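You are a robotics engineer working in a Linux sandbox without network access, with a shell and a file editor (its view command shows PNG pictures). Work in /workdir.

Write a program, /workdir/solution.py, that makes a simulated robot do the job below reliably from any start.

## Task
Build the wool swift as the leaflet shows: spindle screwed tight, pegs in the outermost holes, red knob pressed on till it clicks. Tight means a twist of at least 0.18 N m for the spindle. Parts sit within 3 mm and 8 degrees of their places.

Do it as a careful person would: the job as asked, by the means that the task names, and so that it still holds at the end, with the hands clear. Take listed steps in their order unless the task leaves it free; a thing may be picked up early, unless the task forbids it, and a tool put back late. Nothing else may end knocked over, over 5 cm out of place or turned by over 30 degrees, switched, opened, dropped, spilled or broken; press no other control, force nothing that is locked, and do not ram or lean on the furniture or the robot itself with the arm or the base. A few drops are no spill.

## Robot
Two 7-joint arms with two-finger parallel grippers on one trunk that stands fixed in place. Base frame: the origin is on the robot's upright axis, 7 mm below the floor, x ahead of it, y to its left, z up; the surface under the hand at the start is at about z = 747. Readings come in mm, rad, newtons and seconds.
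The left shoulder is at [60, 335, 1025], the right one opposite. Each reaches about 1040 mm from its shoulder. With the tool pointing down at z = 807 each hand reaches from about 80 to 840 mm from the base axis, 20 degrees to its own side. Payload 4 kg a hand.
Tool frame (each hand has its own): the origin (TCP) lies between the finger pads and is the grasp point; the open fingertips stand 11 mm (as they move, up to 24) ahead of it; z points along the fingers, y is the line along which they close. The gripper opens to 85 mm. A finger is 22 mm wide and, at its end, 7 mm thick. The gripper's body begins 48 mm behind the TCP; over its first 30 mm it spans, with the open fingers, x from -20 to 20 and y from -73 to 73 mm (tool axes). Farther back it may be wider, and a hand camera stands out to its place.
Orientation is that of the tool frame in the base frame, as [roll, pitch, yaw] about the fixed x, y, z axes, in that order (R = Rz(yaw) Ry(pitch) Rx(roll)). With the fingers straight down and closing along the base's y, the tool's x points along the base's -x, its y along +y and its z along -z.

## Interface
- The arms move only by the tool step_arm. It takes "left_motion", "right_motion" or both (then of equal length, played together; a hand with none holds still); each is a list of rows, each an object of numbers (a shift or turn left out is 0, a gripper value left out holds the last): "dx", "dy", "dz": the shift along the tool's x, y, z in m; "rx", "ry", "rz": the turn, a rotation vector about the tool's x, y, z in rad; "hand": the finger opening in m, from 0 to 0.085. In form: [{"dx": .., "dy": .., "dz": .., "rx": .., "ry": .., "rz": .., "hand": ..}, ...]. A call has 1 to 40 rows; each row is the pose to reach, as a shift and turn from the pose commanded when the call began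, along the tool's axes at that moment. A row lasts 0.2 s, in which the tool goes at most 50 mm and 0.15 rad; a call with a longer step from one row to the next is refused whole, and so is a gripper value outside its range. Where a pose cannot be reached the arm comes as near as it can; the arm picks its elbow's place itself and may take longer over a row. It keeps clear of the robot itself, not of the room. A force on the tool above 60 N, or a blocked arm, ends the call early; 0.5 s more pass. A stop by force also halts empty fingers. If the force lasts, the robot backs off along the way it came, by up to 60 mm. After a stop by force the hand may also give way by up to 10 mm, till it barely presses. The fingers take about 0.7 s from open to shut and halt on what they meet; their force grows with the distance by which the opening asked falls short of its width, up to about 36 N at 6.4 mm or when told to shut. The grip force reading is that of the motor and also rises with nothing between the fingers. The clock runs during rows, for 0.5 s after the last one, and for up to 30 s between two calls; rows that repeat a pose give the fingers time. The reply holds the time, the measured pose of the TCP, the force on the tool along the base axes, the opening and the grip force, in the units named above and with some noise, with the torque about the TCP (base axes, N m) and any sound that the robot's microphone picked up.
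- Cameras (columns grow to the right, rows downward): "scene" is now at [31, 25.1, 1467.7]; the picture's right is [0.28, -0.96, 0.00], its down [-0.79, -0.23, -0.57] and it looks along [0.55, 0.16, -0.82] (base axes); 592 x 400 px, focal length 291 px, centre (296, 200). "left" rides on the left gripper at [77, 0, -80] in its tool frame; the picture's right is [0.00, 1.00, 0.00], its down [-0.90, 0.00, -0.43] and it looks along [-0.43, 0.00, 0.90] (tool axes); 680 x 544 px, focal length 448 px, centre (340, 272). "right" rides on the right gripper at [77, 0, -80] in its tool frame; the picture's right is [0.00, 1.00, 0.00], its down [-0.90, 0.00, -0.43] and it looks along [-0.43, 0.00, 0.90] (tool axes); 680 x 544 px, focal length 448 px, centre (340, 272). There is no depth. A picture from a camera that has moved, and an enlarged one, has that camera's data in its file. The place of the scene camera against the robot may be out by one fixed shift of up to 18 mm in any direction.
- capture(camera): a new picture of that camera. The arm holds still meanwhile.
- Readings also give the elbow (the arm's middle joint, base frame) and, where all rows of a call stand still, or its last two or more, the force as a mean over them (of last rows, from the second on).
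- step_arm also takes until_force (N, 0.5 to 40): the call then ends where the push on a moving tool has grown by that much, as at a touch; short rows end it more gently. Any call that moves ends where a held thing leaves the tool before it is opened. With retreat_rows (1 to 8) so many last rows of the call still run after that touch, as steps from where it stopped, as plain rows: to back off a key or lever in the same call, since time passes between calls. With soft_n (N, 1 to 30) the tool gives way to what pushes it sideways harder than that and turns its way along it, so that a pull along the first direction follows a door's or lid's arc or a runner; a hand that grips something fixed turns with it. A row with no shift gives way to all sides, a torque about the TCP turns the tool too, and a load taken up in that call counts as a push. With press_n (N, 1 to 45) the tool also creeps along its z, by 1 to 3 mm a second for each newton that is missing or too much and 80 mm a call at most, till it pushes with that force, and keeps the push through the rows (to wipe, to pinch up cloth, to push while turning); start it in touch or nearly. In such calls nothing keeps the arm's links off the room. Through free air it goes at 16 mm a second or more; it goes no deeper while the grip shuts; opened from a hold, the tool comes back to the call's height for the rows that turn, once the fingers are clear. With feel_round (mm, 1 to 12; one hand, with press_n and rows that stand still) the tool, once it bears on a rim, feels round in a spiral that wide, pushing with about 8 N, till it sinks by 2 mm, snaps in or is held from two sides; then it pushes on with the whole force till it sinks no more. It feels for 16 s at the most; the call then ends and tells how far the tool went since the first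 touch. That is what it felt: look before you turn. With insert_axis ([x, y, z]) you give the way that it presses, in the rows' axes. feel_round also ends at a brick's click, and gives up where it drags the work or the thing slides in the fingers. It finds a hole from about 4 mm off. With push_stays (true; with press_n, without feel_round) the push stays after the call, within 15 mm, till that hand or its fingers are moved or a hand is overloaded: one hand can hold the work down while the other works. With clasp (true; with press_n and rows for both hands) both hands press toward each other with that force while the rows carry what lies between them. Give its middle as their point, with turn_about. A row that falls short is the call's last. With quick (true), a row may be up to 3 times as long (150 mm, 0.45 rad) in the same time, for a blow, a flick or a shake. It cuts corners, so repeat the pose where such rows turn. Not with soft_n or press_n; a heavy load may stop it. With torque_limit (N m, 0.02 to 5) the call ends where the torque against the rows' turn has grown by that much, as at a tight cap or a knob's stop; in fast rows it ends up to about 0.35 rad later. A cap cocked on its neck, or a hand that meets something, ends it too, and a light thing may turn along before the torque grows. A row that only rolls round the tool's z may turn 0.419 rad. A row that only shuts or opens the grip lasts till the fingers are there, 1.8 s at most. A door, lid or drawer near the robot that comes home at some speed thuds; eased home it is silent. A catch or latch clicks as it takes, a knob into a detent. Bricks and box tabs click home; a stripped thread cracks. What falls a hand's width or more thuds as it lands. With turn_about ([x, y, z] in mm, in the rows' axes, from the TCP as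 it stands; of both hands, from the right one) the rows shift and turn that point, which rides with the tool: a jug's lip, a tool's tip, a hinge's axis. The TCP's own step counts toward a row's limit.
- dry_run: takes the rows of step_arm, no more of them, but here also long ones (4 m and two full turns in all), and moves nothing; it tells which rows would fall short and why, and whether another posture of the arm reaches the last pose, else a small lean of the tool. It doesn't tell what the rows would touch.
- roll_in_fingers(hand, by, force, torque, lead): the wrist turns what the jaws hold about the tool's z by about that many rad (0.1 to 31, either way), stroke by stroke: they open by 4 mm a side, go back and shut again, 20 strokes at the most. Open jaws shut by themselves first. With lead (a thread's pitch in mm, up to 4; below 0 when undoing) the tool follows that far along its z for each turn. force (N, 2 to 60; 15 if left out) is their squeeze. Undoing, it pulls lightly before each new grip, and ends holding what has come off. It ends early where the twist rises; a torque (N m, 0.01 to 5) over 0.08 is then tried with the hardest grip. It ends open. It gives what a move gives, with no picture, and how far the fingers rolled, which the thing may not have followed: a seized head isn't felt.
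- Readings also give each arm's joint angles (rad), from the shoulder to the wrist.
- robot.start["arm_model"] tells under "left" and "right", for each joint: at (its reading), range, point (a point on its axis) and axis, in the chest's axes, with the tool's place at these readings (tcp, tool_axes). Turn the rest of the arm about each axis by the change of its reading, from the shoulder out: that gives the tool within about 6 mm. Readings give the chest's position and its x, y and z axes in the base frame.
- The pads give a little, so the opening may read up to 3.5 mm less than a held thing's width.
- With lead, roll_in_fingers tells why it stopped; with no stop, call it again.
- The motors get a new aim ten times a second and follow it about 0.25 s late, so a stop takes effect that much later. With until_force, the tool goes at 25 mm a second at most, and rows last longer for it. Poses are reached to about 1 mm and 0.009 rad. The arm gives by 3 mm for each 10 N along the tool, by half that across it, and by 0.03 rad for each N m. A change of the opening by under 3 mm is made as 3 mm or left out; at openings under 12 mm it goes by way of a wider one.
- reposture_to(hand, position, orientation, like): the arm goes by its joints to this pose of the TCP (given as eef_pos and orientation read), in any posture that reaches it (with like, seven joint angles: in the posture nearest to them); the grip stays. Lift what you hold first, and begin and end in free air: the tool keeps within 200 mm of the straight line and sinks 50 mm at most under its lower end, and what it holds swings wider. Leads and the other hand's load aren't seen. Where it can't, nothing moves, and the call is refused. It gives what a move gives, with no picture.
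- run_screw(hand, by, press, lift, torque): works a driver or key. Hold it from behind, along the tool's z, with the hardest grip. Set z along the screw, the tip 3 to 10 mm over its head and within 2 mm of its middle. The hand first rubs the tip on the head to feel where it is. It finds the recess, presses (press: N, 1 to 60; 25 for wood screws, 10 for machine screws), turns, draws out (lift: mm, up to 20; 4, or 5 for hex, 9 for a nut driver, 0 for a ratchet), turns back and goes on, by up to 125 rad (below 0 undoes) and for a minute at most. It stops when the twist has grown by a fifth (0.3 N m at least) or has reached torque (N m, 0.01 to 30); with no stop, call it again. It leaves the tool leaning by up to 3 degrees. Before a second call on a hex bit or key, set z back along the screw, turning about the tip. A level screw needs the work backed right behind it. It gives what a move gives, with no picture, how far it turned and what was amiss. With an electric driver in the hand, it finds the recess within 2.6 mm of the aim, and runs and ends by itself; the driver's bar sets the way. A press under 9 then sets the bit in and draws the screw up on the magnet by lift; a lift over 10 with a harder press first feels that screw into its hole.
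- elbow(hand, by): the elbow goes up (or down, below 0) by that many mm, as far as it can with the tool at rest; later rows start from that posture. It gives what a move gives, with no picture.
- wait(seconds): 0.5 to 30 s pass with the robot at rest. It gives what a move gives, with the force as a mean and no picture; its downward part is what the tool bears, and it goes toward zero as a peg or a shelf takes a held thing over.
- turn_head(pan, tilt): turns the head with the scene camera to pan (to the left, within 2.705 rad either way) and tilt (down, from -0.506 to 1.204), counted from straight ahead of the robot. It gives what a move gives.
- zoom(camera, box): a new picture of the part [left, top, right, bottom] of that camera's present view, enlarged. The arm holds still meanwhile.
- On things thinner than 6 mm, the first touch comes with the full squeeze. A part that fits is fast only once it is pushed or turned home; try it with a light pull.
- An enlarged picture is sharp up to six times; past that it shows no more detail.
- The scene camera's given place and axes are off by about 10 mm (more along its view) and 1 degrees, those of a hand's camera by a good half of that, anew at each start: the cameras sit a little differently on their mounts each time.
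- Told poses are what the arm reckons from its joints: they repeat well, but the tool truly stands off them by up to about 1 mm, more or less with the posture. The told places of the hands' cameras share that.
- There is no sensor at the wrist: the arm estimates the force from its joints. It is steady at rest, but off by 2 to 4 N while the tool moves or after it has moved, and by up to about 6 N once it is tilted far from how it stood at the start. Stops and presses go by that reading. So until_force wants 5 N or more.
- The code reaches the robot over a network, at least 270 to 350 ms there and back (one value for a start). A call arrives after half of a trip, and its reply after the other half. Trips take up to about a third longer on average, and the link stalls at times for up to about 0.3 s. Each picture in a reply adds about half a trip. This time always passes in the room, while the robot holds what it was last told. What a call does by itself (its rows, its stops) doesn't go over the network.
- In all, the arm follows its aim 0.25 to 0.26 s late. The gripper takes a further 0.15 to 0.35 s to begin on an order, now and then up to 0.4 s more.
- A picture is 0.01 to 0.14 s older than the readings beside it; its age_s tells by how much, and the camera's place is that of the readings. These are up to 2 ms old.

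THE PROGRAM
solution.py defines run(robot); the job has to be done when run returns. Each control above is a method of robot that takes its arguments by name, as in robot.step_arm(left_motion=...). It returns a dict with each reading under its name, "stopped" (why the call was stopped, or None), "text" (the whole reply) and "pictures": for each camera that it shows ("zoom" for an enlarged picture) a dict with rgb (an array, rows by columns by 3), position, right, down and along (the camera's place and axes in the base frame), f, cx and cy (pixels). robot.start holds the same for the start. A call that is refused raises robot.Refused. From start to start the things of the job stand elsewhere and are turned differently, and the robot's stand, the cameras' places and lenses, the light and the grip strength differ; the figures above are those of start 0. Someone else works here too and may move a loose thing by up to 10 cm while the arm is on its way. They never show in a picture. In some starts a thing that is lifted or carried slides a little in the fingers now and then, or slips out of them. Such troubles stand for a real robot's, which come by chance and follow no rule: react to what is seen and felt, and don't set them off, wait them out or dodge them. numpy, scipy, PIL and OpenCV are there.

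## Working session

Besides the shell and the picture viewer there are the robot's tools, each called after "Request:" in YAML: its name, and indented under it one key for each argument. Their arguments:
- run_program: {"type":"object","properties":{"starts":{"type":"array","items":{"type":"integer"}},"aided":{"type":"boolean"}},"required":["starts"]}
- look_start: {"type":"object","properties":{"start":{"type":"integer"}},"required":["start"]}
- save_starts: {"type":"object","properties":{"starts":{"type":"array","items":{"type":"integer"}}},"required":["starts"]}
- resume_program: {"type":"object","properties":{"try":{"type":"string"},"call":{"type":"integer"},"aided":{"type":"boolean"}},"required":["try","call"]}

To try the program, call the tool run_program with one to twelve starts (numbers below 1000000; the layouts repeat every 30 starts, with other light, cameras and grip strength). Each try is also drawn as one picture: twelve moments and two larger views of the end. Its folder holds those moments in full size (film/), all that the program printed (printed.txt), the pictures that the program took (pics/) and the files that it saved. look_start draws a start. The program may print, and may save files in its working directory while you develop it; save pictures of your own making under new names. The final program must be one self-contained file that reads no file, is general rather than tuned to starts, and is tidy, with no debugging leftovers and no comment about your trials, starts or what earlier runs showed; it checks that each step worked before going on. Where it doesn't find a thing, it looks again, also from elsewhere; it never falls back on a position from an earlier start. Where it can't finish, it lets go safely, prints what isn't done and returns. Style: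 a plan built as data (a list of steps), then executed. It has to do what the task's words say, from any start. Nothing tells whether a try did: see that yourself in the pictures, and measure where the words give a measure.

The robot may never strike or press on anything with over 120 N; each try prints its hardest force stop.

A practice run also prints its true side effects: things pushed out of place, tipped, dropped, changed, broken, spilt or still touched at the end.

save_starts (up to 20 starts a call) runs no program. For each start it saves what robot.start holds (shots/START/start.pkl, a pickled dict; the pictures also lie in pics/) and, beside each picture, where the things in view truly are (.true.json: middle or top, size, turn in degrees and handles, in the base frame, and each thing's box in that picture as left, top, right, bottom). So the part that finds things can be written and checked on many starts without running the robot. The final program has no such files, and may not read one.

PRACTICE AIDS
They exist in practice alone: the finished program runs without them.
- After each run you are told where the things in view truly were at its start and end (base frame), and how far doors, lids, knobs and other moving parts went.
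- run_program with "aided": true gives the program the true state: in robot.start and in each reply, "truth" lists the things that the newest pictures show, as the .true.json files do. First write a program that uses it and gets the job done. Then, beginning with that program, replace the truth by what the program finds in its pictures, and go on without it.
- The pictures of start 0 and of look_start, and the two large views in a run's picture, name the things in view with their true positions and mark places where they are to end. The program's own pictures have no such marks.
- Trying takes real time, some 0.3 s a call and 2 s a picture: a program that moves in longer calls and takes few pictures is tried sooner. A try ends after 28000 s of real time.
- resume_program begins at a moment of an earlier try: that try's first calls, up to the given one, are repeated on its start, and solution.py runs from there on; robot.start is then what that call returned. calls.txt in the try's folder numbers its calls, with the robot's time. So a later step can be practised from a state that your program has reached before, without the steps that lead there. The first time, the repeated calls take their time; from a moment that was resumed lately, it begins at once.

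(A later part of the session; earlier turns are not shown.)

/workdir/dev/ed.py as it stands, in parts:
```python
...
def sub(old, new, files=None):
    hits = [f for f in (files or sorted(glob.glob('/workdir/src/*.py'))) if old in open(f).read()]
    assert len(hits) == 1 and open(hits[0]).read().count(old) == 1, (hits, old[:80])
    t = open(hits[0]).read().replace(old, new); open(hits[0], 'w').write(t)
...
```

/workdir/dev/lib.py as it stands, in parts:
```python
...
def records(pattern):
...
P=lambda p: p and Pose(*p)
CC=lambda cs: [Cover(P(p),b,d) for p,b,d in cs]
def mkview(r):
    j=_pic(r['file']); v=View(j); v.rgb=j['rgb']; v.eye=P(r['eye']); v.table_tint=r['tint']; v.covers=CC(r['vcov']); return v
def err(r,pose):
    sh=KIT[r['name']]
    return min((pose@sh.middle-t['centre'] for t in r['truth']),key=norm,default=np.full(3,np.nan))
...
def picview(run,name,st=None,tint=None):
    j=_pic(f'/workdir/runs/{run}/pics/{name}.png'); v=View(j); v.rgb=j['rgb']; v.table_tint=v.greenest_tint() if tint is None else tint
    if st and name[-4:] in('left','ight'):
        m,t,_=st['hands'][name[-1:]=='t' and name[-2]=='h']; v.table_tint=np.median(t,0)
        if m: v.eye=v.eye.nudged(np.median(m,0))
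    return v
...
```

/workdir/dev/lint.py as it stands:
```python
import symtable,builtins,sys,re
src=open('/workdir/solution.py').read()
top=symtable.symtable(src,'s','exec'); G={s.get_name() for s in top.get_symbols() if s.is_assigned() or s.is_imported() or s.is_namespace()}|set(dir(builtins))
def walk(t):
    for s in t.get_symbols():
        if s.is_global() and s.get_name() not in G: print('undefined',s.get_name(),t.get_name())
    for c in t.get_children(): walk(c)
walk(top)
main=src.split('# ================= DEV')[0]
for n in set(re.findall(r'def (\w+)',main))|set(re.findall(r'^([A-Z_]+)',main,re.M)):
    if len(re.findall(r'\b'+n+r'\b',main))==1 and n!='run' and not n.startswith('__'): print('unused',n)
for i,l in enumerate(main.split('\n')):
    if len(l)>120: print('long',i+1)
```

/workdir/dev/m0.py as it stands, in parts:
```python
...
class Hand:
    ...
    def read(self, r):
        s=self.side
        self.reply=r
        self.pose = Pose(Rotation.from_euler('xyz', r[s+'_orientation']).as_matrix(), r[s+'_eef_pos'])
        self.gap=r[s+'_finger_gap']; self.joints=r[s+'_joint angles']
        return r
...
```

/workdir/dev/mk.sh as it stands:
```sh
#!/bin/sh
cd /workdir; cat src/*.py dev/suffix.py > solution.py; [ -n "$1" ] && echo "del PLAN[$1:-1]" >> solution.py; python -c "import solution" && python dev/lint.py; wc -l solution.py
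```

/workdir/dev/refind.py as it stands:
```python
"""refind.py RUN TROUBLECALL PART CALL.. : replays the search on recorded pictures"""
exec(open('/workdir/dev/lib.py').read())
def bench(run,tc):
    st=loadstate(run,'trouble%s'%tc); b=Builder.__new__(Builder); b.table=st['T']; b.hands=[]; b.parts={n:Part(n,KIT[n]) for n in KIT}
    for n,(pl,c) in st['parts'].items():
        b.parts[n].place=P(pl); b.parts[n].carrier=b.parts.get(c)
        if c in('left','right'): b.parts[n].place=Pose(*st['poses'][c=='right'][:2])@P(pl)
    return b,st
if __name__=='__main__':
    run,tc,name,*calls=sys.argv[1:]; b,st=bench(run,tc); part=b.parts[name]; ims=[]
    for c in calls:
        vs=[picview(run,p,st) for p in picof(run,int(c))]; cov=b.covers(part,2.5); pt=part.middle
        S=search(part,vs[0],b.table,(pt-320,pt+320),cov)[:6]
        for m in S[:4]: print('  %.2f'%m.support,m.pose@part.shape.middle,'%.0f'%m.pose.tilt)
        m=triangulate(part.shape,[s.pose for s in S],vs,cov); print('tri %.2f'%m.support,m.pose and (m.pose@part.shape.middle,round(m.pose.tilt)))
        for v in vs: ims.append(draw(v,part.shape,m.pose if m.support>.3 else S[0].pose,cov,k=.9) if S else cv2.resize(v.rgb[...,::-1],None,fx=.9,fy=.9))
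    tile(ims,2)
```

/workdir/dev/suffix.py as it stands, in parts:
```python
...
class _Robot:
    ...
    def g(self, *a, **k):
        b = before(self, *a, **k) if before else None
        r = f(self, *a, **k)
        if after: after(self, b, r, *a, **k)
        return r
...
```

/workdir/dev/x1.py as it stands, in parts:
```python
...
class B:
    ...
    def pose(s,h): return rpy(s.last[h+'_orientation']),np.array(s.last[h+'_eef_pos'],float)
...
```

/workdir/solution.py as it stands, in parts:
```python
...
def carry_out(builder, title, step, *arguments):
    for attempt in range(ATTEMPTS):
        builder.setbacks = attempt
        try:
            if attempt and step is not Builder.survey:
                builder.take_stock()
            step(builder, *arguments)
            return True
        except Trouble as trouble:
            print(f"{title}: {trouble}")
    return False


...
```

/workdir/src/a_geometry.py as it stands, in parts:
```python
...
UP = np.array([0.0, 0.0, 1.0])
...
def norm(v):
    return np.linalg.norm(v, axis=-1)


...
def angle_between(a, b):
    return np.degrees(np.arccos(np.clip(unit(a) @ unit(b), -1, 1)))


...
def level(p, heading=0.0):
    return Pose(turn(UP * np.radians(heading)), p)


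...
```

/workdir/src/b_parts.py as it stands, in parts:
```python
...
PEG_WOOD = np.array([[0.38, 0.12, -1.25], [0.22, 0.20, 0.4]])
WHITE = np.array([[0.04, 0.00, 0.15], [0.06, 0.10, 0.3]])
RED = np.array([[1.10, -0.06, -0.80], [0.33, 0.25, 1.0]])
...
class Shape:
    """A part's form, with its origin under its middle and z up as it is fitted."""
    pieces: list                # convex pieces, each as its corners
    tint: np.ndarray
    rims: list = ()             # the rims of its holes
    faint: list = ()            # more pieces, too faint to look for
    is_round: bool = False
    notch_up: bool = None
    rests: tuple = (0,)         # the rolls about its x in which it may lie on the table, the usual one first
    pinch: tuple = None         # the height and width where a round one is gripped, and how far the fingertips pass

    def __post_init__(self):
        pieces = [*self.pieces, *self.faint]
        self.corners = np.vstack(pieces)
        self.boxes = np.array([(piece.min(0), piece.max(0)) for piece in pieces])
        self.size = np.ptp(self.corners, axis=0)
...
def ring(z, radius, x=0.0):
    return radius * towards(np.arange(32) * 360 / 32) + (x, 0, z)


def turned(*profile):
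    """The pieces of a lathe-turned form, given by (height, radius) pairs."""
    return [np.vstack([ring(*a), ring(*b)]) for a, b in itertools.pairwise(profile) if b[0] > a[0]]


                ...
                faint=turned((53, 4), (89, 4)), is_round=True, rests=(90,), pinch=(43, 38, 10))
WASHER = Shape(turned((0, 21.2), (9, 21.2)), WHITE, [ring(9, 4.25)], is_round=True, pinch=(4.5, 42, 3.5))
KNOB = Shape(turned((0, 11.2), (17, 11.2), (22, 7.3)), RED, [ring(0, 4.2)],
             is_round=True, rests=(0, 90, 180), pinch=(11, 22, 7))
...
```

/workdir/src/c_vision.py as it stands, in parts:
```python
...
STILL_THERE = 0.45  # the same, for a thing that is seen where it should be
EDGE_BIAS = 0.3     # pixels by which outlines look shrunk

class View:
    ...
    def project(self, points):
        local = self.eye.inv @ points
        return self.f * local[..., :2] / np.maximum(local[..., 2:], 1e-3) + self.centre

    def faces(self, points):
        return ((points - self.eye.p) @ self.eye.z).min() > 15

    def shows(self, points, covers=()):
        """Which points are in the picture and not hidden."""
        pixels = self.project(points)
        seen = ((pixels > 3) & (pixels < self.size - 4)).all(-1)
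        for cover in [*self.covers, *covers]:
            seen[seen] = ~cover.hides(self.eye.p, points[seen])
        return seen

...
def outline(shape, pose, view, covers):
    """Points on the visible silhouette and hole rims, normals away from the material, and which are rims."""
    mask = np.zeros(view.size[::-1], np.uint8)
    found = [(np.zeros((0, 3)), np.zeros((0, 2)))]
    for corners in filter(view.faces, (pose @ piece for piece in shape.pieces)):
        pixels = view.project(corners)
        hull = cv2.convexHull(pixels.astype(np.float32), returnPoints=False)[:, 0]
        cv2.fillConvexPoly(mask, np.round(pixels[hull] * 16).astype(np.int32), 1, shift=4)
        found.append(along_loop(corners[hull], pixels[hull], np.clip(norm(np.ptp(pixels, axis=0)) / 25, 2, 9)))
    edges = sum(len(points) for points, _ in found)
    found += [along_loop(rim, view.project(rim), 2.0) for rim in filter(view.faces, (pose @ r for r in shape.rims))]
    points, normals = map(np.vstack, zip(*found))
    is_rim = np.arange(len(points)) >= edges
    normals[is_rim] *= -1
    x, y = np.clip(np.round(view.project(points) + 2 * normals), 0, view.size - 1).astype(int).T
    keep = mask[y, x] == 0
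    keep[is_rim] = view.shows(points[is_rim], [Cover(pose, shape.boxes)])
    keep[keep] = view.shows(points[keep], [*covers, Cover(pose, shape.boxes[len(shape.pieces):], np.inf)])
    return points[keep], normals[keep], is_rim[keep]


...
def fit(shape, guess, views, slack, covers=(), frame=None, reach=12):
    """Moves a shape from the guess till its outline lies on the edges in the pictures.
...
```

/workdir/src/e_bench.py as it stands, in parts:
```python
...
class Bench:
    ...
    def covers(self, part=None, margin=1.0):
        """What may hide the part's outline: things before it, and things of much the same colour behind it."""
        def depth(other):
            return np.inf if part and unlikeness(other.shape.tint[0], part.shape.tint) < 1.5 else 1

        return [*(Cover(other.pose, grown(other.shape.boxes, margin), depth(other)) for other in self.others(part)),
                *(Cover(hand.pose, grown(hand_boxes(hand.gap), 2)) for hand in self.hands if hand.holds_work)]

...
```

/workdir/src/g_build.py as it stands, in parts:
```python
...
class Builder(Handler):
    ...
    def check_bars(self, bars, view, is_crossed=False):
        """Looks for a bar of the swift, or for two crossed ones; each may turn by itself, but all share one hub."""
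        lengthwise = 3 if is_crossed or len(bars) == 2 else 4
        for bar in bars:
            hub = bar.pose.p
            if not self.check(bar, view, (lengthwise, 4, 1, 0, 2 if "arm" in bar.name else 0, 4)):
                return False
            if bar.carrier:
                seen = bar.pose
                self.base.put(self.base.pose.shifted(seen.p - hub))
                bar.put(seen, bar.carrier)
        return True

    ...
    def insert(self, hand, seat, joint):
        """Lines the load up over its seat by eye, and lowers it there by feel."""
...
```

```bash
cd /workdir && cat src/e_bench.py; cat tmp/h2.py; cat dev/suffix.py
```

```text
# ---------------------------------------------------------------- looking and moving among the parts

WALL_ROOM = 105.0       # how far the wrist may pass the table's left edge, beside which there is a wall


def first(option):
    return option[0]


def cheapest(options, what):
    """The option of least cost among (cost, ...) tuples, without the cost."""
    cost, *option = min(options, key=first, default=(np.inf,))
    if cost == np.inf:
        raise NoWay(f"there is no way to {what}")
    return option


class Bench:
    """What is known of the table and the parts, and how the hands get about without touching them."""

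    def __init__(self, robot):
        self.sounds = []
        self.hands = self.left, self.right = [Hand(robot, side, self.sounds) for side in ("left", "right")]
        self.left.partner, self.right.partner = self.right, self.left
        self.parts = {name: Part(name, shape) for name, shape in KIT.items()}
        self.table = None
        self.head_error = Pose()
        self.last_views = deque(maxlen=2)
        self.setbacks = 0           # how often the present step has failed

    def whim(self):
        """A random cost, so that a step that keeps failing is not tried the same way each time."""
        return random.random() * np.clip(self.setbacks - 1, 0, 2)

    def idle_hands(self, *parts):
        """The hands that hold nothing, or only one of these parts."""
        return [hand for hand in self.hands if not hand.is_shut or hand.load in parts]

    def others(self, *parts):
        return [other for other in self.parts.values() if other.place and other not in parts]

    def obstacles(self, *parts, above=-np.inf):
        """Points on everything that stands on the table, but for these parts."""
        points = np.vstack([self.table.clutter, *(other.skin for other in self.others(*parts))])
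        return points[points[:, 2] > above]

    def covers(self, part=None, margin=1.0):
        """What may hide the part's outline: things before it, and things of much the same colour behind it."""
        def depth(other):
            return np.inf if part and unlikeness(other.shape.tint[0], part.shape.tint) < 1.5 else 1

        return [*(Cover(other.pose, grown(other.shape.boxes, margin), depth(other)) for other in self.others(part)),
                *(Cover(hand.pose, grown(hand_boxes(hand.gap), 2)) for hand in self.hands if hand.holds_work)]

    def is_aloft(self, pose, gap):
        """Whether a hand at this pose keeps off the wall and, but for its fingertips, off the table."""
        corners, wrist = box_corners(hand_boxes(gap)), pose.advanced(-WRIST_LINK).p
        return ((pose @ corners[corners[:, 2] < 0])[:, 2].min() > self.table.height + 5
                and wrist[1] < max(np.interp(wrist[0], *self.table.left_edge) + WALL_ROOM, self.left.rest.p[1] + 20))

    def is_free(self, hand, pose, points, at_a_pinch=False):
        """Whether the hand and its load can be at this pose with room to spare."""
        room = hand.clearance(pose, hand.gap, points)
        if hand.load:
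            corners = hand.load.shape.corners
            box = np.array([(corners.min(0), corners.max(0))])
            room = box_distance((pose @ hand.load.place).inv @ points, box).min(initial=room)
        return (room > 6 if at_a_pinch else room > 12 and hand.reaches(pose)) and self.is_aloft(pose, hand.gap)

    def travel(self, hand, goal):
        """Goes to the goal, if need be by way of rest; the other hand makes room first, unless it holds the work."""
        if not hand.partner.holds_work:
            self.park(hand.partner)
        if not hand.is_wound_up:
            with suppress(Stuck):
                return self.fly(hand, goal)
        self.park(hand)
        self.fly(hand, goal)

    def routes(self, hand, goal):
        """Lists of poses to pass between going up and coming down: the lowest first, then those by a detour."""
        start, upper = hand.pose, max(hand.pose.p[2], goal.p[2])
        for height in np.arange(min(start.p[2], goal.p[2]), self.table.height + 420, 20):
            a, b = (pose.raised(max(0, height - pose.p[2])) for pose in (start, goal))
            yield [a, b]
            if hand.load and height >= upper + 70:
                # A load is rather drawn aside, to where it has room to turn, than lifted high.
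                way = [pose.raised(-70) for pose in [a, *hand.way(a, b)]]
                marks = way[len(way) // 2], way[0], way[-1]
                for y, x, aim, place in itertools.product((0, 100, -100), (0, -70, -140, 70, -210), marks, marks):
                    yield [way[0], Pose(aim.R, place.p + (x, y, 0)), way[-1]]
        stops = [pointing_down((x, y * hand.sign, self.table.height + up), heading)
                 for up in (200, 280) for x, y in ((480, 250), (420, 60), (480, 450)) for heading in range(0, 360, 45)]
        for stop, (first_lift, last_lift) in itertools.product(stops, itertools.product((0, 60, 130), repeat=2)):
            if hand.strain(stop) < 1.5:
                yield [start.raised(first_lift), stop, goal.raised(last_lift)]

    def fly(self, hand, goal):
        """Goes up no farther than needed, across, and down to the goal; with a load it goes gently."""
        points, step = self.obstacles(hand.load), 15 if hand.load else 40
        for at_a_pinch, route in ((each, route) for each in (False, True) for route in self.routes(hand, goal)):
            legs = list(itertools.pairwise(route))
            poses = itertools.chain(route, (pose for leg in legs for pose in hand.way(*leg, 15)))
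            if all(self.is_free(hand, pose, points, at_a_pinch) for pose in poses):
                path = [pose for leg in [(hand.pose, route[0]), *legs] for pose in hand.way(*leg, step)]
                hand.follow(path + blend(route[-1], goal, min(step, 30)) + [goal])
                hand.raise_elbow()
                return hand.settle(goal, 2)
        raise NoWay(f"there is no free way for the {hand.side} hand")

    def park(self, hand):
        """Goes aside, out of the head's view; an arm that is wound up or gets stuck takes up its usual posture."""
        try:
            if norm(hand.pose.p - hand.rest.p) > 20:
                self.fly(hand, hand.rest) if self.table else hand.move(hand.rest)
        except Stuck:
            with suppress(Stuck):
                hand.move(hand.pose.raised(hand.rest.p[2] - hand.pose.p[2]), 15)
            hand.unwind()
        if hand.is_wound_up:
            with suppress(Trouble):
                hand.unwind()

    def view_of(self, point, distance, leans=(15, 30, 45, 60), hands=None, dislike=lambda eye: 0):
        """A picture of the point from a hand's camera, which stays short of it if it is too far away."""
        points, hands = self.obstacles(), hands or [hand for hand in self.hands if not hand.holds_work]
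        options = []
        for hand, heading, lean, short in itertools.product(hands, ANY_HEADING, leans, (0, 50, 110)):
            pose = pointing_down((-short, 0, 0), heading, lean)
            pose = pose.shifted(point - pose.R @ (hand.mount @ (0, -0.17 * distance, distance)))
            cost = (hand.strain(pose) + abs(lean - leans[0]) / 30 + dislike(pose @ hand.mount) + 5 * bool(hand.load)
                    + (norm(pose.p - hand.pose.p) + abs(wrap(heading - hand.pose.heading))) / 400 + short / 35)
            options.append((cost + self.whim(), hand, pose))
        free = (option for option in sorted(options, key=first) if self.is_free(*option[1:], points))
        hand, pose = cheapest(itertools.islice(free, 1), "look there")
        self.travel(hand, pose)
        if not hand.load:
            hand.grip(85)
        self.last_views.append(hand.look())
        return self.last_views[-1]

    def overviews(self):
        """Enlarged pictures of the whole table from the head."""
        for hand in self.hands:
            self.park(hand)
        self.left.call("turn_head", pan=0.05, tilt=0.9)
        whole = View(self.left.ask("capture", camera="scene")["pictures"]["scene"])
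        size = np.round(whole.size / 2)
        views = []
        for x, y in ((590, 0), (590, 380), (590, -380), (370, 270), (370, -270)):
            corner = np.clip(np.round(whole.project((x, y, ROUGH_TABLE_HEIGHT)) - size / 2), 0, whole.size - size)
            box = [int(k) for k in (*corner, *(corner + size))]
            views.append(View(self.left.ask("zoom", camera="scene", box=box)["pictures"]["zoom"]))
        for view in views:
            view.eye, view.table_tint = self.head_error @ view.eye, views[0].greenest_tint()
        return views

    def sightings(self, part, views):
        """Spots where the head's pictures seem to show a loose part, the likeliest first."""
        matches = [match for view in views
                   for match in search(part, view, self.table, self.table.bounds, self.covers(part, 4))]
        spots = []
        for match in sorted(matches, key=lambda match: -match.support):
            spot = match.pose @ part.shape.middle
            if match.support > 0.4 and all(norm(spot - other) > 40 for other in spots):
                spots.append(spot)
        return spots[:4]

    def check(self, part, view, slack=None, frame=None, needed=STILL_THERE, moves=None, margin=0.15):
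        """Whether the view shows the part where it should be, or better by the margin after one of the moves;
        if so, its place is brought up to date."""
        shape, covers = part.shape, self.covers(part)
        guess = part.pose if part.carrier else self.table.settled(shape, part.pose)
        if slack is None and not shape.is_round:
            slack = (4, 4, 0.5, 0, 0, 4)
        elif slack is None and guess.tilt > 30:
            slack = (3, 3, 0.5, 4, 0, 8)
        elif slack is None and shape is PEG:
            # It may lean in its hole, and its lower half mirrors the block too well to be seen.
            slack, frame = (1, 1, 0.5, 5, 5, 0), Pose(p=(0, 0, 8))
            covers.append(Cover(guess, np.array([[(-60, -60, 49), (60, 60, 50)]])))
        slack = np.array(slack or (3, 3, 0.5, 0, 0, 0))
        match = fit(shape, guess, [view], 0.4 * slack, covers, frame)
        if match.support + margin < 1:
            moves = moves or [Pose(p=shift) for shift in nearby(slack)]
            moved = best_match(fit(shape, guess @ move, [view], slack, covers, frame) for move in moves)
            if moved.support > max(0.65, match.support + margin * (match.support >= needed)):
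                match = moved
        if match.support >= needed:
            part.put(match.pose, part.carrier)
        return match.support >= needed

    def examine(self, part, point):
        """Whether close looks from two sides find the part at or near the point."""
        shape, covers = part.shape, self.covers(part, 2.5)
        distance = 280 if shape.is_round else 350
        view = self.view_of(point, distance)
        if part.place and part.skin[:, 2].min() < self.table.height + 4 and self.check(part, view, needed=0.85):
            return True
        sightings = search(part, view, self.table, (point - 320, point + 320), covers)[:6]
        if sightings and sightings[0].support > 0.4 and norm((sightings[0].pose @ shape.middle - point)[:2]) > 60:
            point = sightings[0].pose @ shape.middle
        elif not (sightings or part.place):
            return False
        views = [view, self.view_of(point, distance, dislike=lambda eye: abs(norm(eye.p - view.eye.p) - 150) / 30)]
        match = triangulate(shape, [sighting.pose for sighting in sightings], views, covers)
        if part.place:
            # It may have dropped straight down, into a hole or onto a pin.
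            fallen = [part.pose.raised(-drop) for drop in np.arange(0, part.pose.p[2] - self.table.height, 10)]
            match = best_match([match, *(fit(shape, p, views[1:], (1.5, 1.5, 5, 3, 3, 3), covers) for p in fallen)])
        if match.support >= FOUND:
            # Both its ends look alike, but what it carries would be looked for at the wrong one.
            is_reversed = part.place and not shape.is_round and match.pose.x @ part.pose.x < 0
            part.put(match.pose.spun(180) if is_reversed else match.pose)
        return match.support >= FOUND

    def find(self, part, views=None):
        """Looks for a part where it was, then from the head, then all over the table from close by."""
        def spots():
            if part.place:
                yield np.r_[part.middle[:2], self.table.height + 20]
            yield from self.sightings(part, views or self.overviews())
            grid = np.array([(x, y, self.table.height) for y in range(-500, 700, 220) for x in (350, 550, 750)])
            yield from grid[self.table.bears(grid)]

        for spot in spots():
            with suppress(NoWay):
                if self.examine(part, spot):
                    return spot
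        raise Trouble(f"the {part.name} is nowhere to be seen")

    def survey(self):
        """Finds the table and the parts, and puts the head's camera right by what the hands see."""
        views = self.overviews()
        self.table = Table(views, ROUGH_TABLE_HEIGHT)
        for part in self.parts.values():
            part.put(None)
        for hand in self.hands:
            for x in (480, 540):
                self.view_of(np.array([x, 100 * hand.sign, self.table.height]), 350, (30, 15), [hand])
        large = [part for part in self.parts.values() if not part.shape.is_round]
        shifts, heights = [], []
        for part in large:
            spot = self.find(part, views)
            shifts.append(part.middle - spot)
            heights += [fit(part.shape, level(part.pose.p, part.pose.heading), [view], (5, 5, 8, 0, 0, 2)).pose.p[2]
                        for view in self.last_views]
        self.table.height = np.median(heights)
        for part in large:
            part.put(level((*part.middle[:2], self.table.height), part.pose.heading))
        self.head_error = camera_error(views, large[:4], np.median(shifts, 0)) @ self.head_error
        for name, place in PLACES_ON_BLOCK.items():
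            self.parts[name].place, self.parts[name].carrier = Pose(p=place), self.parts["block"]
        self.check_block(either_way=True)
        views = self.overviews()
        self.find(self.parts["spindle"], views)
        self.table = Table(views, self.table.height, self.covers(margin=22))

    def check_block(self, either_way=False):
        """Looks at what stands on the block, which also tells which way round that lies."""
        block = self.parts["block"]
        riders = [part for part in self.parts.values() if part.carrier is block]
        view = self.view_of(block.middle, 330)
        self.check(block, view)
        if either_way:
            ways = block.pose, block.pose.spun(180)
            block.put(max(ways, key=lambda pose: sum(
                fit(part.shape, pose @ part.place, [view], (3, 3, 1, 1, 1, 0)).support for part in riders)))
        for part in [part for part in riders if not self.check(part, view)]:
            if not self.check(part, self.view_of(part.middle, 280, dislike=lambda eye: eye.z @ view.eye.z * 5)):
                part.put(part.pose)
                self.find(part)
import sys; sys.path.insert(0,'/workdir/dev')
from refind import *
run='049_start99'; b,st=bench(run,246); g=level((481,-206,b.table.height)); V=[]
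for f in sorted(glob.glob('/workdir/runs/%s/pics/*.png'%run)):
    n=os.path.basename(f)[:-4]
    if 300<int(n.split('_')[0]) and n[-1]=='t':
        v=picview(run,n,st)
        if v.faces(g.p[None]) and v.shows(g@WASHER.corners,b.covers(b.parts['washer'])).all() and v.project(g.p)[1]<330 and norm(v.eye.p-g.p)<400: V.append(v)
R=[r for r in records('04[3-9]*') if r['name']=='washer' and not(r['run']==run and r['n']>210)]
print(len(V),len(R))

full=WASHER.pieces
R+=[r for r in records('03[78]*') if r['name']=='washer' and r['carrier'] is None and r['truth'] and norm(err(r,P(r['guess'])))<4]
for low,mean,stray in [(0,.3,.4),(8.9,.3,.4),(8.9,.15,.3),(8.9,.4,.45),(8.9,.3,.5)]:
    WASHER.tint=np.array([[0.04,0,mean],[.06,.1,stray]]); WASHER.pieces=turned((low,21.2),(9,21.2))
    S=[fit(WASHER,g,[v],(3,3,3,1,1,0)).support for v in V]
    T={};E={}
    for r in R:
        m=fit(WASHER,P(r['guess']),[mkview(r)],r['slack'],CC(r['covers']),P(r['frame'])); k='held' if r['held'] else r['carrier']
        T.setdefault(k,[]).append(m.support); E.setdefault(k,[]).append(m.pose.p-r['guess'][1] if k=='base' else err(r,m.pose))
    print(low,mean,stray,'table',np.percentile(S,[0,10,50]))
    for k in T: e=np.array(E[k]); print('    ',k,len(e),np.percentile(T[k],[0,10,50]),'xy rms %.2f z %.2f+-%.2f max %.1f'%(np.sqrt(np.nanmean(e[:,:2]**2)*2),np.nanmean(e[:,2]),np.nanstd(e[:,2]),np.nanmax(e[:,2])))


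# ================= DEV ONLY =================
import pickle as _pk, time as _tm, traceback as _tb, os as _os
np.set_printoptions(precision=1, suppress=True, linewidth=200)
_S = dict(n=0, t=0, k=0)
_LOG = None
def _log(*a):
    global _LOG
    _LOG = _LOG or open('trace.txt', 'w')
    print('%d %.0f' % (_S['n'], _S['t']), *a, file=_LOG, flush=True)
def _ps(p): return '%s h%.1f t%.1f' % (p.p, p.heading, min(p.tilt, 180 - p.tilt))
class _Robot:
    def __init__(s, r): s.r = r; s.start = r.start; s.Refused = r.Refused
    def __getattr__(s, name):
        def f(**kw):
            _S['n'] += 1
            rep = getattr(s.r, name)(**kw)
            _S['t'] = rep.get('time', _S['t'])
            if 'truth' in rep and name in ('capture', 'zoom'):
                _S['truth'] = rep['truth']; Y = {t['name']: t['yaw'] for t in rep['truth']}
                if 'spindle' in Y and 'swift base' in Y: print(_S['n'], _S.get('title'), (Y['spindle'] - Y['swift base']) % 360, file=open('yaw.txt', 'a'))
            side = 'left' if 'left_motion' in kw or kw.get('hand') == 'left' else 'right'
            if name in ('capture', 'zoom'): _S['pic'] = _S.get('pic', -1) + 1; return rep
            print(_S['n'], name, side[0], *np.round(np.degrees(rep[side + '_joint angles'])).astype(int), '|', *np.round(rep[side + '_eef_pos']).astype(int), '|', *np.round(rep[side + '_elbow']).astype(int), file=open('joints.txt', 'a'))
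            ex = [l[:260] for l in rep['text'].split('\n') if not l.startswith(('time', 'left_', 'right_', 'chest', 'head', 'left joints', 'right joints'))]
            ex = [l.replace('the force on the tool changed by as much as was asked', 'touch') for l in ex]
            o = {k: v for k, v in kw.items() if 'motion' not in k and k != 'insert_axis'}
            m = kw.get(side + '_motion', [{}])
            if o or ex or m[0].get('hand') == 0: _log('   ', name[:4], side[0], rep[side + '_eef_pos'], 'F', rep[side + '_ft_force'], 'g', rep[side + '_finger_gap'], o or '', ex or '')
            return rep
        return f
_fit0 = fit
def fit(shape, guess, view, slack, covers=(), frame=None, reach=12):
    m = _fit0(shape, guess, view, slack, covers, frame, reach)
    _S.setdefault('all', []).append(m)
    _S.setdefault('first', (guess, slack, covers, frame))
    if m.support >= _S.get('best', (Match(),))[0].support: _S['best'] = m, covers
    return m
def _wrap(cls, name, before=None, after=None):
    f = getattr(cls, name)
    def g(self, *a, **k):
        b = before(self, *a, **k) if before else None
        r = f(self, *a, **k)
        if after: after(self, b, r, *a, **k)
        return r
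    setattr(cls, name, g)
def _draw(view, shape, m, covers, name):
    im = cv2.resize(np.clip((view.image ** (2 / 3))[..., ::-1], 0, 255).astype(np.uint8), None, fx=1.5, fy=1.5)
    p, n, r = outline(shape, m.pose, view, covers)
    if len(p):
        o, c = find_edges(view, p, n, r, shape.tint, 2)
        for q, ok in zip(view.project(p), (abs(o) < 1.6) & (c > .25)):
            cv2.circle(im, tuple(np.round(((q + .5) * 1.5 - .5) * 8).astype(int)), 10, (0, 255, 0) if ok else (255, 0, 255), -1, cv2.LINE_AA, 3)
    cv2.imwrite('fit_%03d_%s.jpg' % (_S['n'], name.replace(' ', '')), im, [cv2.IMWRITE_JPEG_QUALITY, 80])
def _b_check(self, part, *a, **k): _S['all'] = []; _S.pop('best', None); _S.pop('first', None); return part.pose, part.place
def _a_check(self, b, r, part, view, *a, **k):
    m, cov = _S['best']; m = min(_S['all'], key=lambda x: norm(x.pose.p - part.pose.p)) if r else m; held = part.carrier in self.hands
    fr = part.carrier.pose if held else Pose()
    tr = ''
    T = [t for t in _S.get('truth', []) if norm(np.array(t['centre']) - m.pose @ part.shape.middle) < 30 and part.name.rstrip(' 1234').split()[-1] in t['name']]
    if T: tr = 'ERR %s' % min((m.pose @ part.shape.middle - t['centre'] for t in T), key=norm)
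    _log('  see', part.name, 'HELD' if held else '', 'ok' if r else 'FAIL', '%.2f' % m.support, _ps(m.pose), 'd', (m.pose.p - b[0].p) @ fr.R, np.degrees(turn_vector(m.pose.R @ b[0].R.T)) @ fr.R, tr)
    g, sl, cv, f0 = _S['first']; pp = lambda p: p and (p.R, p.p); cc = lambda cs: [(pp(c.pose), c.boxes, c.depth) for c in cs]
    _pk.dump(dict(n=_S['n'], step=_S.get('title'), pic=_S['pic'], name=part.name, crossed=part.shape is not KIT[part.name], held=held, eye=pp(view.eye), tint=view.table_tint, vcov=cc(view.covers), guess=pp(g), slack=sl,
                  covers=cc(cv), frame=pp(f0), truth=T, pose=pp(m.pose), support=m.support, carrier=getattr(part.carrier, 'name', None), tool=pp(view.covers[0].pose)), open('checks.pkl', 'ab'))
    if m.support < 0.8: _draw(view, part.shape, m, cov, part.name)
_wrap(Bench, 'check', _b_check, _a_check)
_wrap(Bench, 'examine', None, lambda s, b, r, part, point, *a, **k: _log(' examine', part.name, point, r, _ps(part.pose) if r else '', _true(part)))
_wrap(Handler, 'pick', lambda s, part, *a: _log(' pick', part.name), lambda s, b, r, part, *a: _log(' picked', r.side, _ps(r.pose), 'twist %.0f/%.0f' % (r.twist, r.posture(r.pose)[2])))
def _true(part):
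    T = [t for t in _S.get('truth', []) if part.name.rstrip(' 1234').split()[-1] in t['name']]
    t = min(T, key=lambda t: norm(part.middle - t['centre']), default=None) if part.place else None
    return 'ERR %s yaw %.0f tilt %.0f' % (part.middle - t['centre'], t['yaw'], t['tilt']) if t else ''
_wrap(Builder, 'insert', lambda s, hand, *a: _log(' insert', hand.load.name), lambda s, b, r, hand, *a: _log(' inserted', _ps(hand.pose), np.array(s.misfit(hand.load)[:2])))
_wrap(Builder, 'measure', None, lambda s, b, r, part, *a: _log(' MEASURE', part.name, np.array(s.misfit(part)[:2])))
_wrap(Builder, 'choose_site', None, lambda s, b, r: _log(' site', _ps(r[0]), [p.name for p in r[1]], 'table %.1f' % s.table.height, [len(h.mounts) for h in s.hands], s.head_error.p))
_wrap(Hand, 'lower', None, lambda s, b, r, *a, **k: _log('   short %.1f' % r))
def _a_sag(s, b, r, seat, view):
    _log('  SAG %.1f' % r, ['%.2f' % m.support for m in _S['all']], 'hand %.1f' % s.misfit(s.right.load or s.left.load)[1], 'r %.0f' % norm((s.left.pose.p - s.base.pose.p)[:2]),
         [(t['name'][-3:], np.round(np.array(t['centre']) - seat.middle).tolist() if 'peg' in t['name'] else '', t['tilt']) for t in _S.get('truth', []) if 'arm' in t['name'] or 'peg' in t['name'] and norm(t['centre'] - seat.middle) < 40])
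    _draw(view, seat.carrier.shape, *_S['best'], 'sag')
_wrap(Builder, 'sag', lambda s, *a: (_S.update(all=[]), _S.pop('best', None)), _a_sag)
MISS = {}
def _a_load(s, b, r, hand, view):
    if hand.load.name in MISS:
        e = MISS.pop(hand.load.name) * towards(random.uniform(0, 360)); _log('FAULT miss', e); hand.load.put(hand.load.pose.shifted(e), hand)
_wrap(Handler, 'check_load', None, _a_load)
_carry0 = carry_out
def _state(b):
    return dict(parts={k: (p.place and (p.place.R, p.place.p), getattr(p.carrier, 'name', None) or getattr(p.carrier, 'side', None)) for k, p in b.parts.items()},
                table=b.table and b.table.__dict__, head=(b.head_error.R, b.head_error.p), hands=[(h.mounts, h.table_tints, h.is_shut) for h in b.hands],
                poses=[(h.pose.R, h.pose.p, h.twist, h.gap) for h in b.hands])
def carry_out(builder, title, step, *arguments):
    _log('STEP', title, 'cpu %.0f' % _tm.process_time())
    _S['k'] += 1; _S['title'] = title
    if _S['k'] in (2,): _pk.dump(_state(builder), open('state%d.pkl' % _S['k'], 'wb'))
    def st(*a):
        try: return step(*a)
        except Trouble as e: _log('TROUBLE', e); _pk.dump(_state(builder), open('trouble%d.pkl' % _S['n'], 'wb')); raise
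    if step is Builder.survey: Builder.survey = st
    return _carry0(builder, title, st, *arguments)
FAULTS = []
_play0 = Hand.play
def _play(self, start, poses, **options):
    F = self.load and _S['faults'].get(self.load.name)
    if F and not options:
        F[1] -= len(poses)
        if F[1] < 0:
            del _S['faults'][F[0]]; _play0(self, start, poses[:max(1, len(poses) + F[1])])
            _log('FAULT drop', F[0], _ps(self.load.pose))
            self.call("step_arm", **{f"{self.side}_motion": [{"hand": (self.gap + 14) / 1000}] * 4 + [{"hand": 0, "dz": -0.04 * (self.load.shape is PEG)}]})
            raise Trouble('injected slip')
    return _play0(self, start, poses, **options)
Hand.play = _play
_run0 = run
def run(robot):
    rng = np.random.default_rng(int(robot.start['left_eef_pos'][0] * 10 + robot.start['pictures']['scene']['rgb'].mean()))
    _S['faults'] = {n: [n, rng.integers(4, 30)] for n in FAULTS}
    try: _run0(_Robot(robot))
    except Exception: _log(_tb.format_exc()); print('CRASH', _tb.format_exc()[-100:])
    _log('END cpu %.0f' % _tm.process_time())
```

```bash
cd /workdir && cat dev/ed.py && cat > tmp/e.py <<'E'
import sys; sys.path.insert(0,'/workdir/dev')
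from ed import *
def rep(f,a,b):
    p='/workdir/src/'+f; s=open(p).read(); assert s.count(a)==1,(f,a,s.count(a)); open(p,'w').write(s.replace(a,b))
rep('g_build.py','lengthwise = 3 if is_crossed','lengthwise = 2.5 if is_crossed')
rep('b_parts.py','WHITE = np.array([[0.04, 0.00, 0.15], [0.06, 0.10, 0.3]])','WHITE = np.array([[0.04, 0.00, 0.35], [0.06, 0.10, 0.45]])')
rep('b_parts.py','''    is_round: bool = False
''','''    face: list = ()             # what stands out of it from above, if not the whole
    is_round: bool = False
''')
rep('b_parts.py','''WASHER = Shape(turned((0, 21.2), (9, 21.2)), WHITE, [ring(9, 4.25)], is_round=True, pinch=(4.5, 42, 3.5))''','''WASHER = Shape(turned((0, 21.2), (9, 21.2)), WHITE, [ring(9, 4.25)],
               face=[ring(9, 21.2)], is_round=True, pinch=(4.5, 42, 3.5))''')
rep('c_vision.py','''    for corners in filter(view.faces, (pose @ piece for piece in shape.pieces)):
''','''    pieces = shape.face if shape.face and angle_between(view.eye.p - pose.p, pose.z) < FACE else shape.pieces
    for corners in filter(view.faces, (pose @ piece for piece in pieces)):
''')
rep('c_vision.py','EDGE_BIAS = 0.3 ','FACE = 35\nEDGE_BIAS = 0.3 ')
E
python tmp/e.py && sh dev/mk.sh && cat > tmp/h3.py <<'E'
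import sys; sys.path.insert(0,'/workdir/dev')
from refind import *
run='049_start99'; b,st=bench(run,246); g=level((481,-206,b.table.height)); V=[]
for f in sorted(glob.glob('/workdir/runs/%s/pics/*.png'%run)):
    n=os.path.basename(f)[:-4]
    if 300<int(n.split('_')[0]) and n[-1]=='t':
        v=picview(run,n,st)
        if v.faces(g.p[None]) and v.shows(g@WASHER.corners,b.covers(b.parts['washer'])).all() and v.project(g.p)[1]<330 and norm(v.eye.p-g.p)<400: V.append(v)
R=[r for r in records('04[3-9]*') if r['name']=='washer' and not(r['run']==run and r['n']>210)]
R+=[r for r in records('03[78]*') if r['name']=='washer' and r['carrier'] is None and r['truth'] and norm(err(r,P(r['guess'])))<4]
print(len(V),len(R))
A={}
for r in R: A.setdefault('held' if r['held'] else r['carrier'],[]).append(angle_between(mkview(r).eye.p-P(r['guess']).p,P(r['guess']).z))
for k in A: print(k,np.percentile(A[k],[0,10,50,90,100]))
print('table',np.percentile([angle_between(v.eye.p-g.p,UP) for v in V],[0,10,50,90,100]))
for face,mean,stray in [(0,.15,.3),(30,.35,.45),(38,.35,.45),(50,.35,.45),(38,.3,.4)]:
    WASHER.tint=np.array([[0.04,0,mean],[.06,.1,stray]]); outline.__globals__['FACE']=face
    S=[fit(WASHER,g,[v],(3,3,3,1,1,0)).support for v in V]
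    T={};E={}
    for r in R:
        m=fit(WASHER,P(r['guess']),[mkview(r)],r['slack'],CC(r['covers']),P(r['frame'])); k='held' if r['held'] else r['carrier']
        T.setdefault(k,[]).append(m.support); E.setdefault(k,[]).append(m.pose.p-r['guess'][1] if k=='base' else err(r,m.pose))
    print(face,mean,stray,'table',np.percentile(S,[0,10,50]))
    for k in T: e=np.array(E[k]); print('    ',k,len(e),np.percentile(T[k],[0,10,50]),'xy rms %.2f z %.2f+-%.2f max %.1f'%(np.sqrt(np.nanmean(e[:,:2]**2)*2),np.nanmean(e[:,2]),np.nanstd(e[:,2]),np.nanmax(e[:,2])))
E
export OMP_NUM_THREADS=1 OPENBLAS_NUM_THREADS=1; python tmp/h3.py
```

```text
import glob
def sub(old, new, files=None):
    hits = [f for f in (files or sorted(glob.glob('/workdir/src/*.py'))) if old in open(f).read()]
    assert len(hits) == 1 and open(hits[0]).read().count(old) == 1, (hits, old[:80])
    t = open(hits[0]).read().replace(old, new); open(hits[0], 'w').write(t)
def redef(name, new, files=None):
    """replace a whole def (function or method) by name; Class.name to tell apart"""
    import ast
    hits = []
    for f in files or sorted(glob.glob('/workdir/src/*.py')):
        tree = ast.parse(open(f).read())
        for top in tree.body:
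            for n in [top] + (top.body if isinstance(top, ast.ClassDef) else []):
                if isinstance(n, (ast.FunctionDef, ast.ClassDef)) and name in (n.name, getattr(top, 'name', '') + '.' + n.name):
                    hits.append((f, min([n.lineno] + [d.lineno for d in n.decorator_list]), n.end_lineno))
    assert len(hits) == 1, (name, hits)
    f, a, b = hits[0]; L = open(f).read().split('\n')
    if new: L[a - 1:b] = new.strip('\n').split('\n')
    else:
        del L[a - 1:b]
        while a >= 2 and L[a - 2] == '': del L[a - 2]; a -= 1
    open(f, 'w').write('\n'.join(L))
1965 solution.py
19 176
block [ 4.29  5.22 19.13 24.92 34.41]
held [32.92 34.2  35.9  38.59 55.71]
base [44.69 44.74 45.01 45.34 45.64]
None [22.2  22.61 24.52 36.97 38.91]
table [ 1.67  1.71 27.48 41.78 44.87]
0 0.15 0.3 table [0.33 0.34 0.72]
     block 88 [0.19 0.91 1.  ] xy rms 1.40 z 0.46+-0.53 max 2.0
     held 46 [0.22 0.33 0.44] xy rms 1.20 z 0.80+-0.87 max 3.0
     base 36 [0.47 0.69 0.97] xy rms 0.04 z -0.54+-0.29 max -0.0
     None 6 [0.77 0.88 1.  ] xy rms 1.35 z 0.39+-0.99 max 2.4
30 0.35 0.45 table [0.68 0.69 1.  ]
     block 88 [0.76 0.94 1.  ] xy rms 1.35 z 0.46+-0.53 max 2.0
     held 46 [0.31 0.33 0.42] xy rms 1.18 z 0.84+-0.87 max 3.0
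     base 36 [0.71 0.85 0.97] xy rms 0.04 z -0.54+-0.29 max -0.0
     None 6 [0.79 0.89 1.  ] xy rms 1.26 z 0.39+-1.00 max 2.4
38 0.35 0.45 table [0.68 0.69 1.  ]
     block 88 [0.76 0.94 1.  ] xy rms 1.35 z 0.46+-0.53 max 2.0
     held 46 [0.3  0.37 0.49] xy rms 1.16 z 0.76+-0.84 max 2.9
     base 36 [0.71 0.85 0.97] xy rms 0.04 z -0.54+-0.29 max -0.0
     None 6 [0.79 0.84 0.99] xy rms 1.26 z 0.39+-1.00 max 2.4
50 0.35 0.45 table [0.99 1.   1.  ]
     block 88 [0.76 0.94 1.  ] xy rms 1.35 z 0.46+-0.53 max 2.0
     held 46 [0.3  0.38 0.52] xy rms 1.15 z 0.74+-0.86 max 2.9
     base 36 [0.42 0.51 0.73] xy rms 0.02 z -0.48+-0.28 max 0.0
     None 6 [0.72 0.8  0.99] xy rms 1.30 z 0.39+-1.00 max 2.4
38 0.3 0.4 table [0.68 0.69 1.  ]
     block 88 [0.79 0.94 1.  ] xy rms 1.35 z 0.46+-0.53 max 2.0
     held 46 [0.29 0.37 0.5 ] xy rms 1.16 z 0.76+-0.84 max 2.9
     base 36 [0.82 0.9  0.97] xy rms 0.04 z -0.54+-0.29 max -0.0
     None 6 [0.79 0.84 0.99] xy rms 1.26 z 0.39+-1.00 max 2.4
```

```bash
cd /workdir && cat > tmp/e.py <<'E'
import sys; sys.path.insert(0,'/workdir/dev')
from ed import *
sub('FACE = 35\n','')
sub('pose.z) < FACE','pose.z) < 40')
sub('[[0.04, 0.00, 0.35], [0.06, 0.10, 0.45]]','[[0.04, 0.00, 0.30], [0.06, 0.10, 0.4]]')
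sub('''        except Trouble as trouble:
            print(f"{title}: {trouble}")''','''        except (Trouble, ValueError, IndexError, cv2.error) as trouble:
            print(f"{title}: {trouble}")''')
E
python tmp/e.py && sh dev/mk.sh 5 && echo "FAULTS[:] = ['washer']" >> solution.py && tail -3 solution.py; cat dev/mk.sh
```

```text
1965 solution.py
    _log('END cpu %.0f' % _tm.process_time())
del PLAN[5:-1]
FAULTS[:] = ['washer']
#!/bin/sh
cd /workdir; cat src/*.py dev/suffix.py > solution.py; [ -n "$1" ] && echo "del PLAN[$1:-1]" >> solution.py; python -c "import solution" && python dev/lint.py; wc -l solution.py
```

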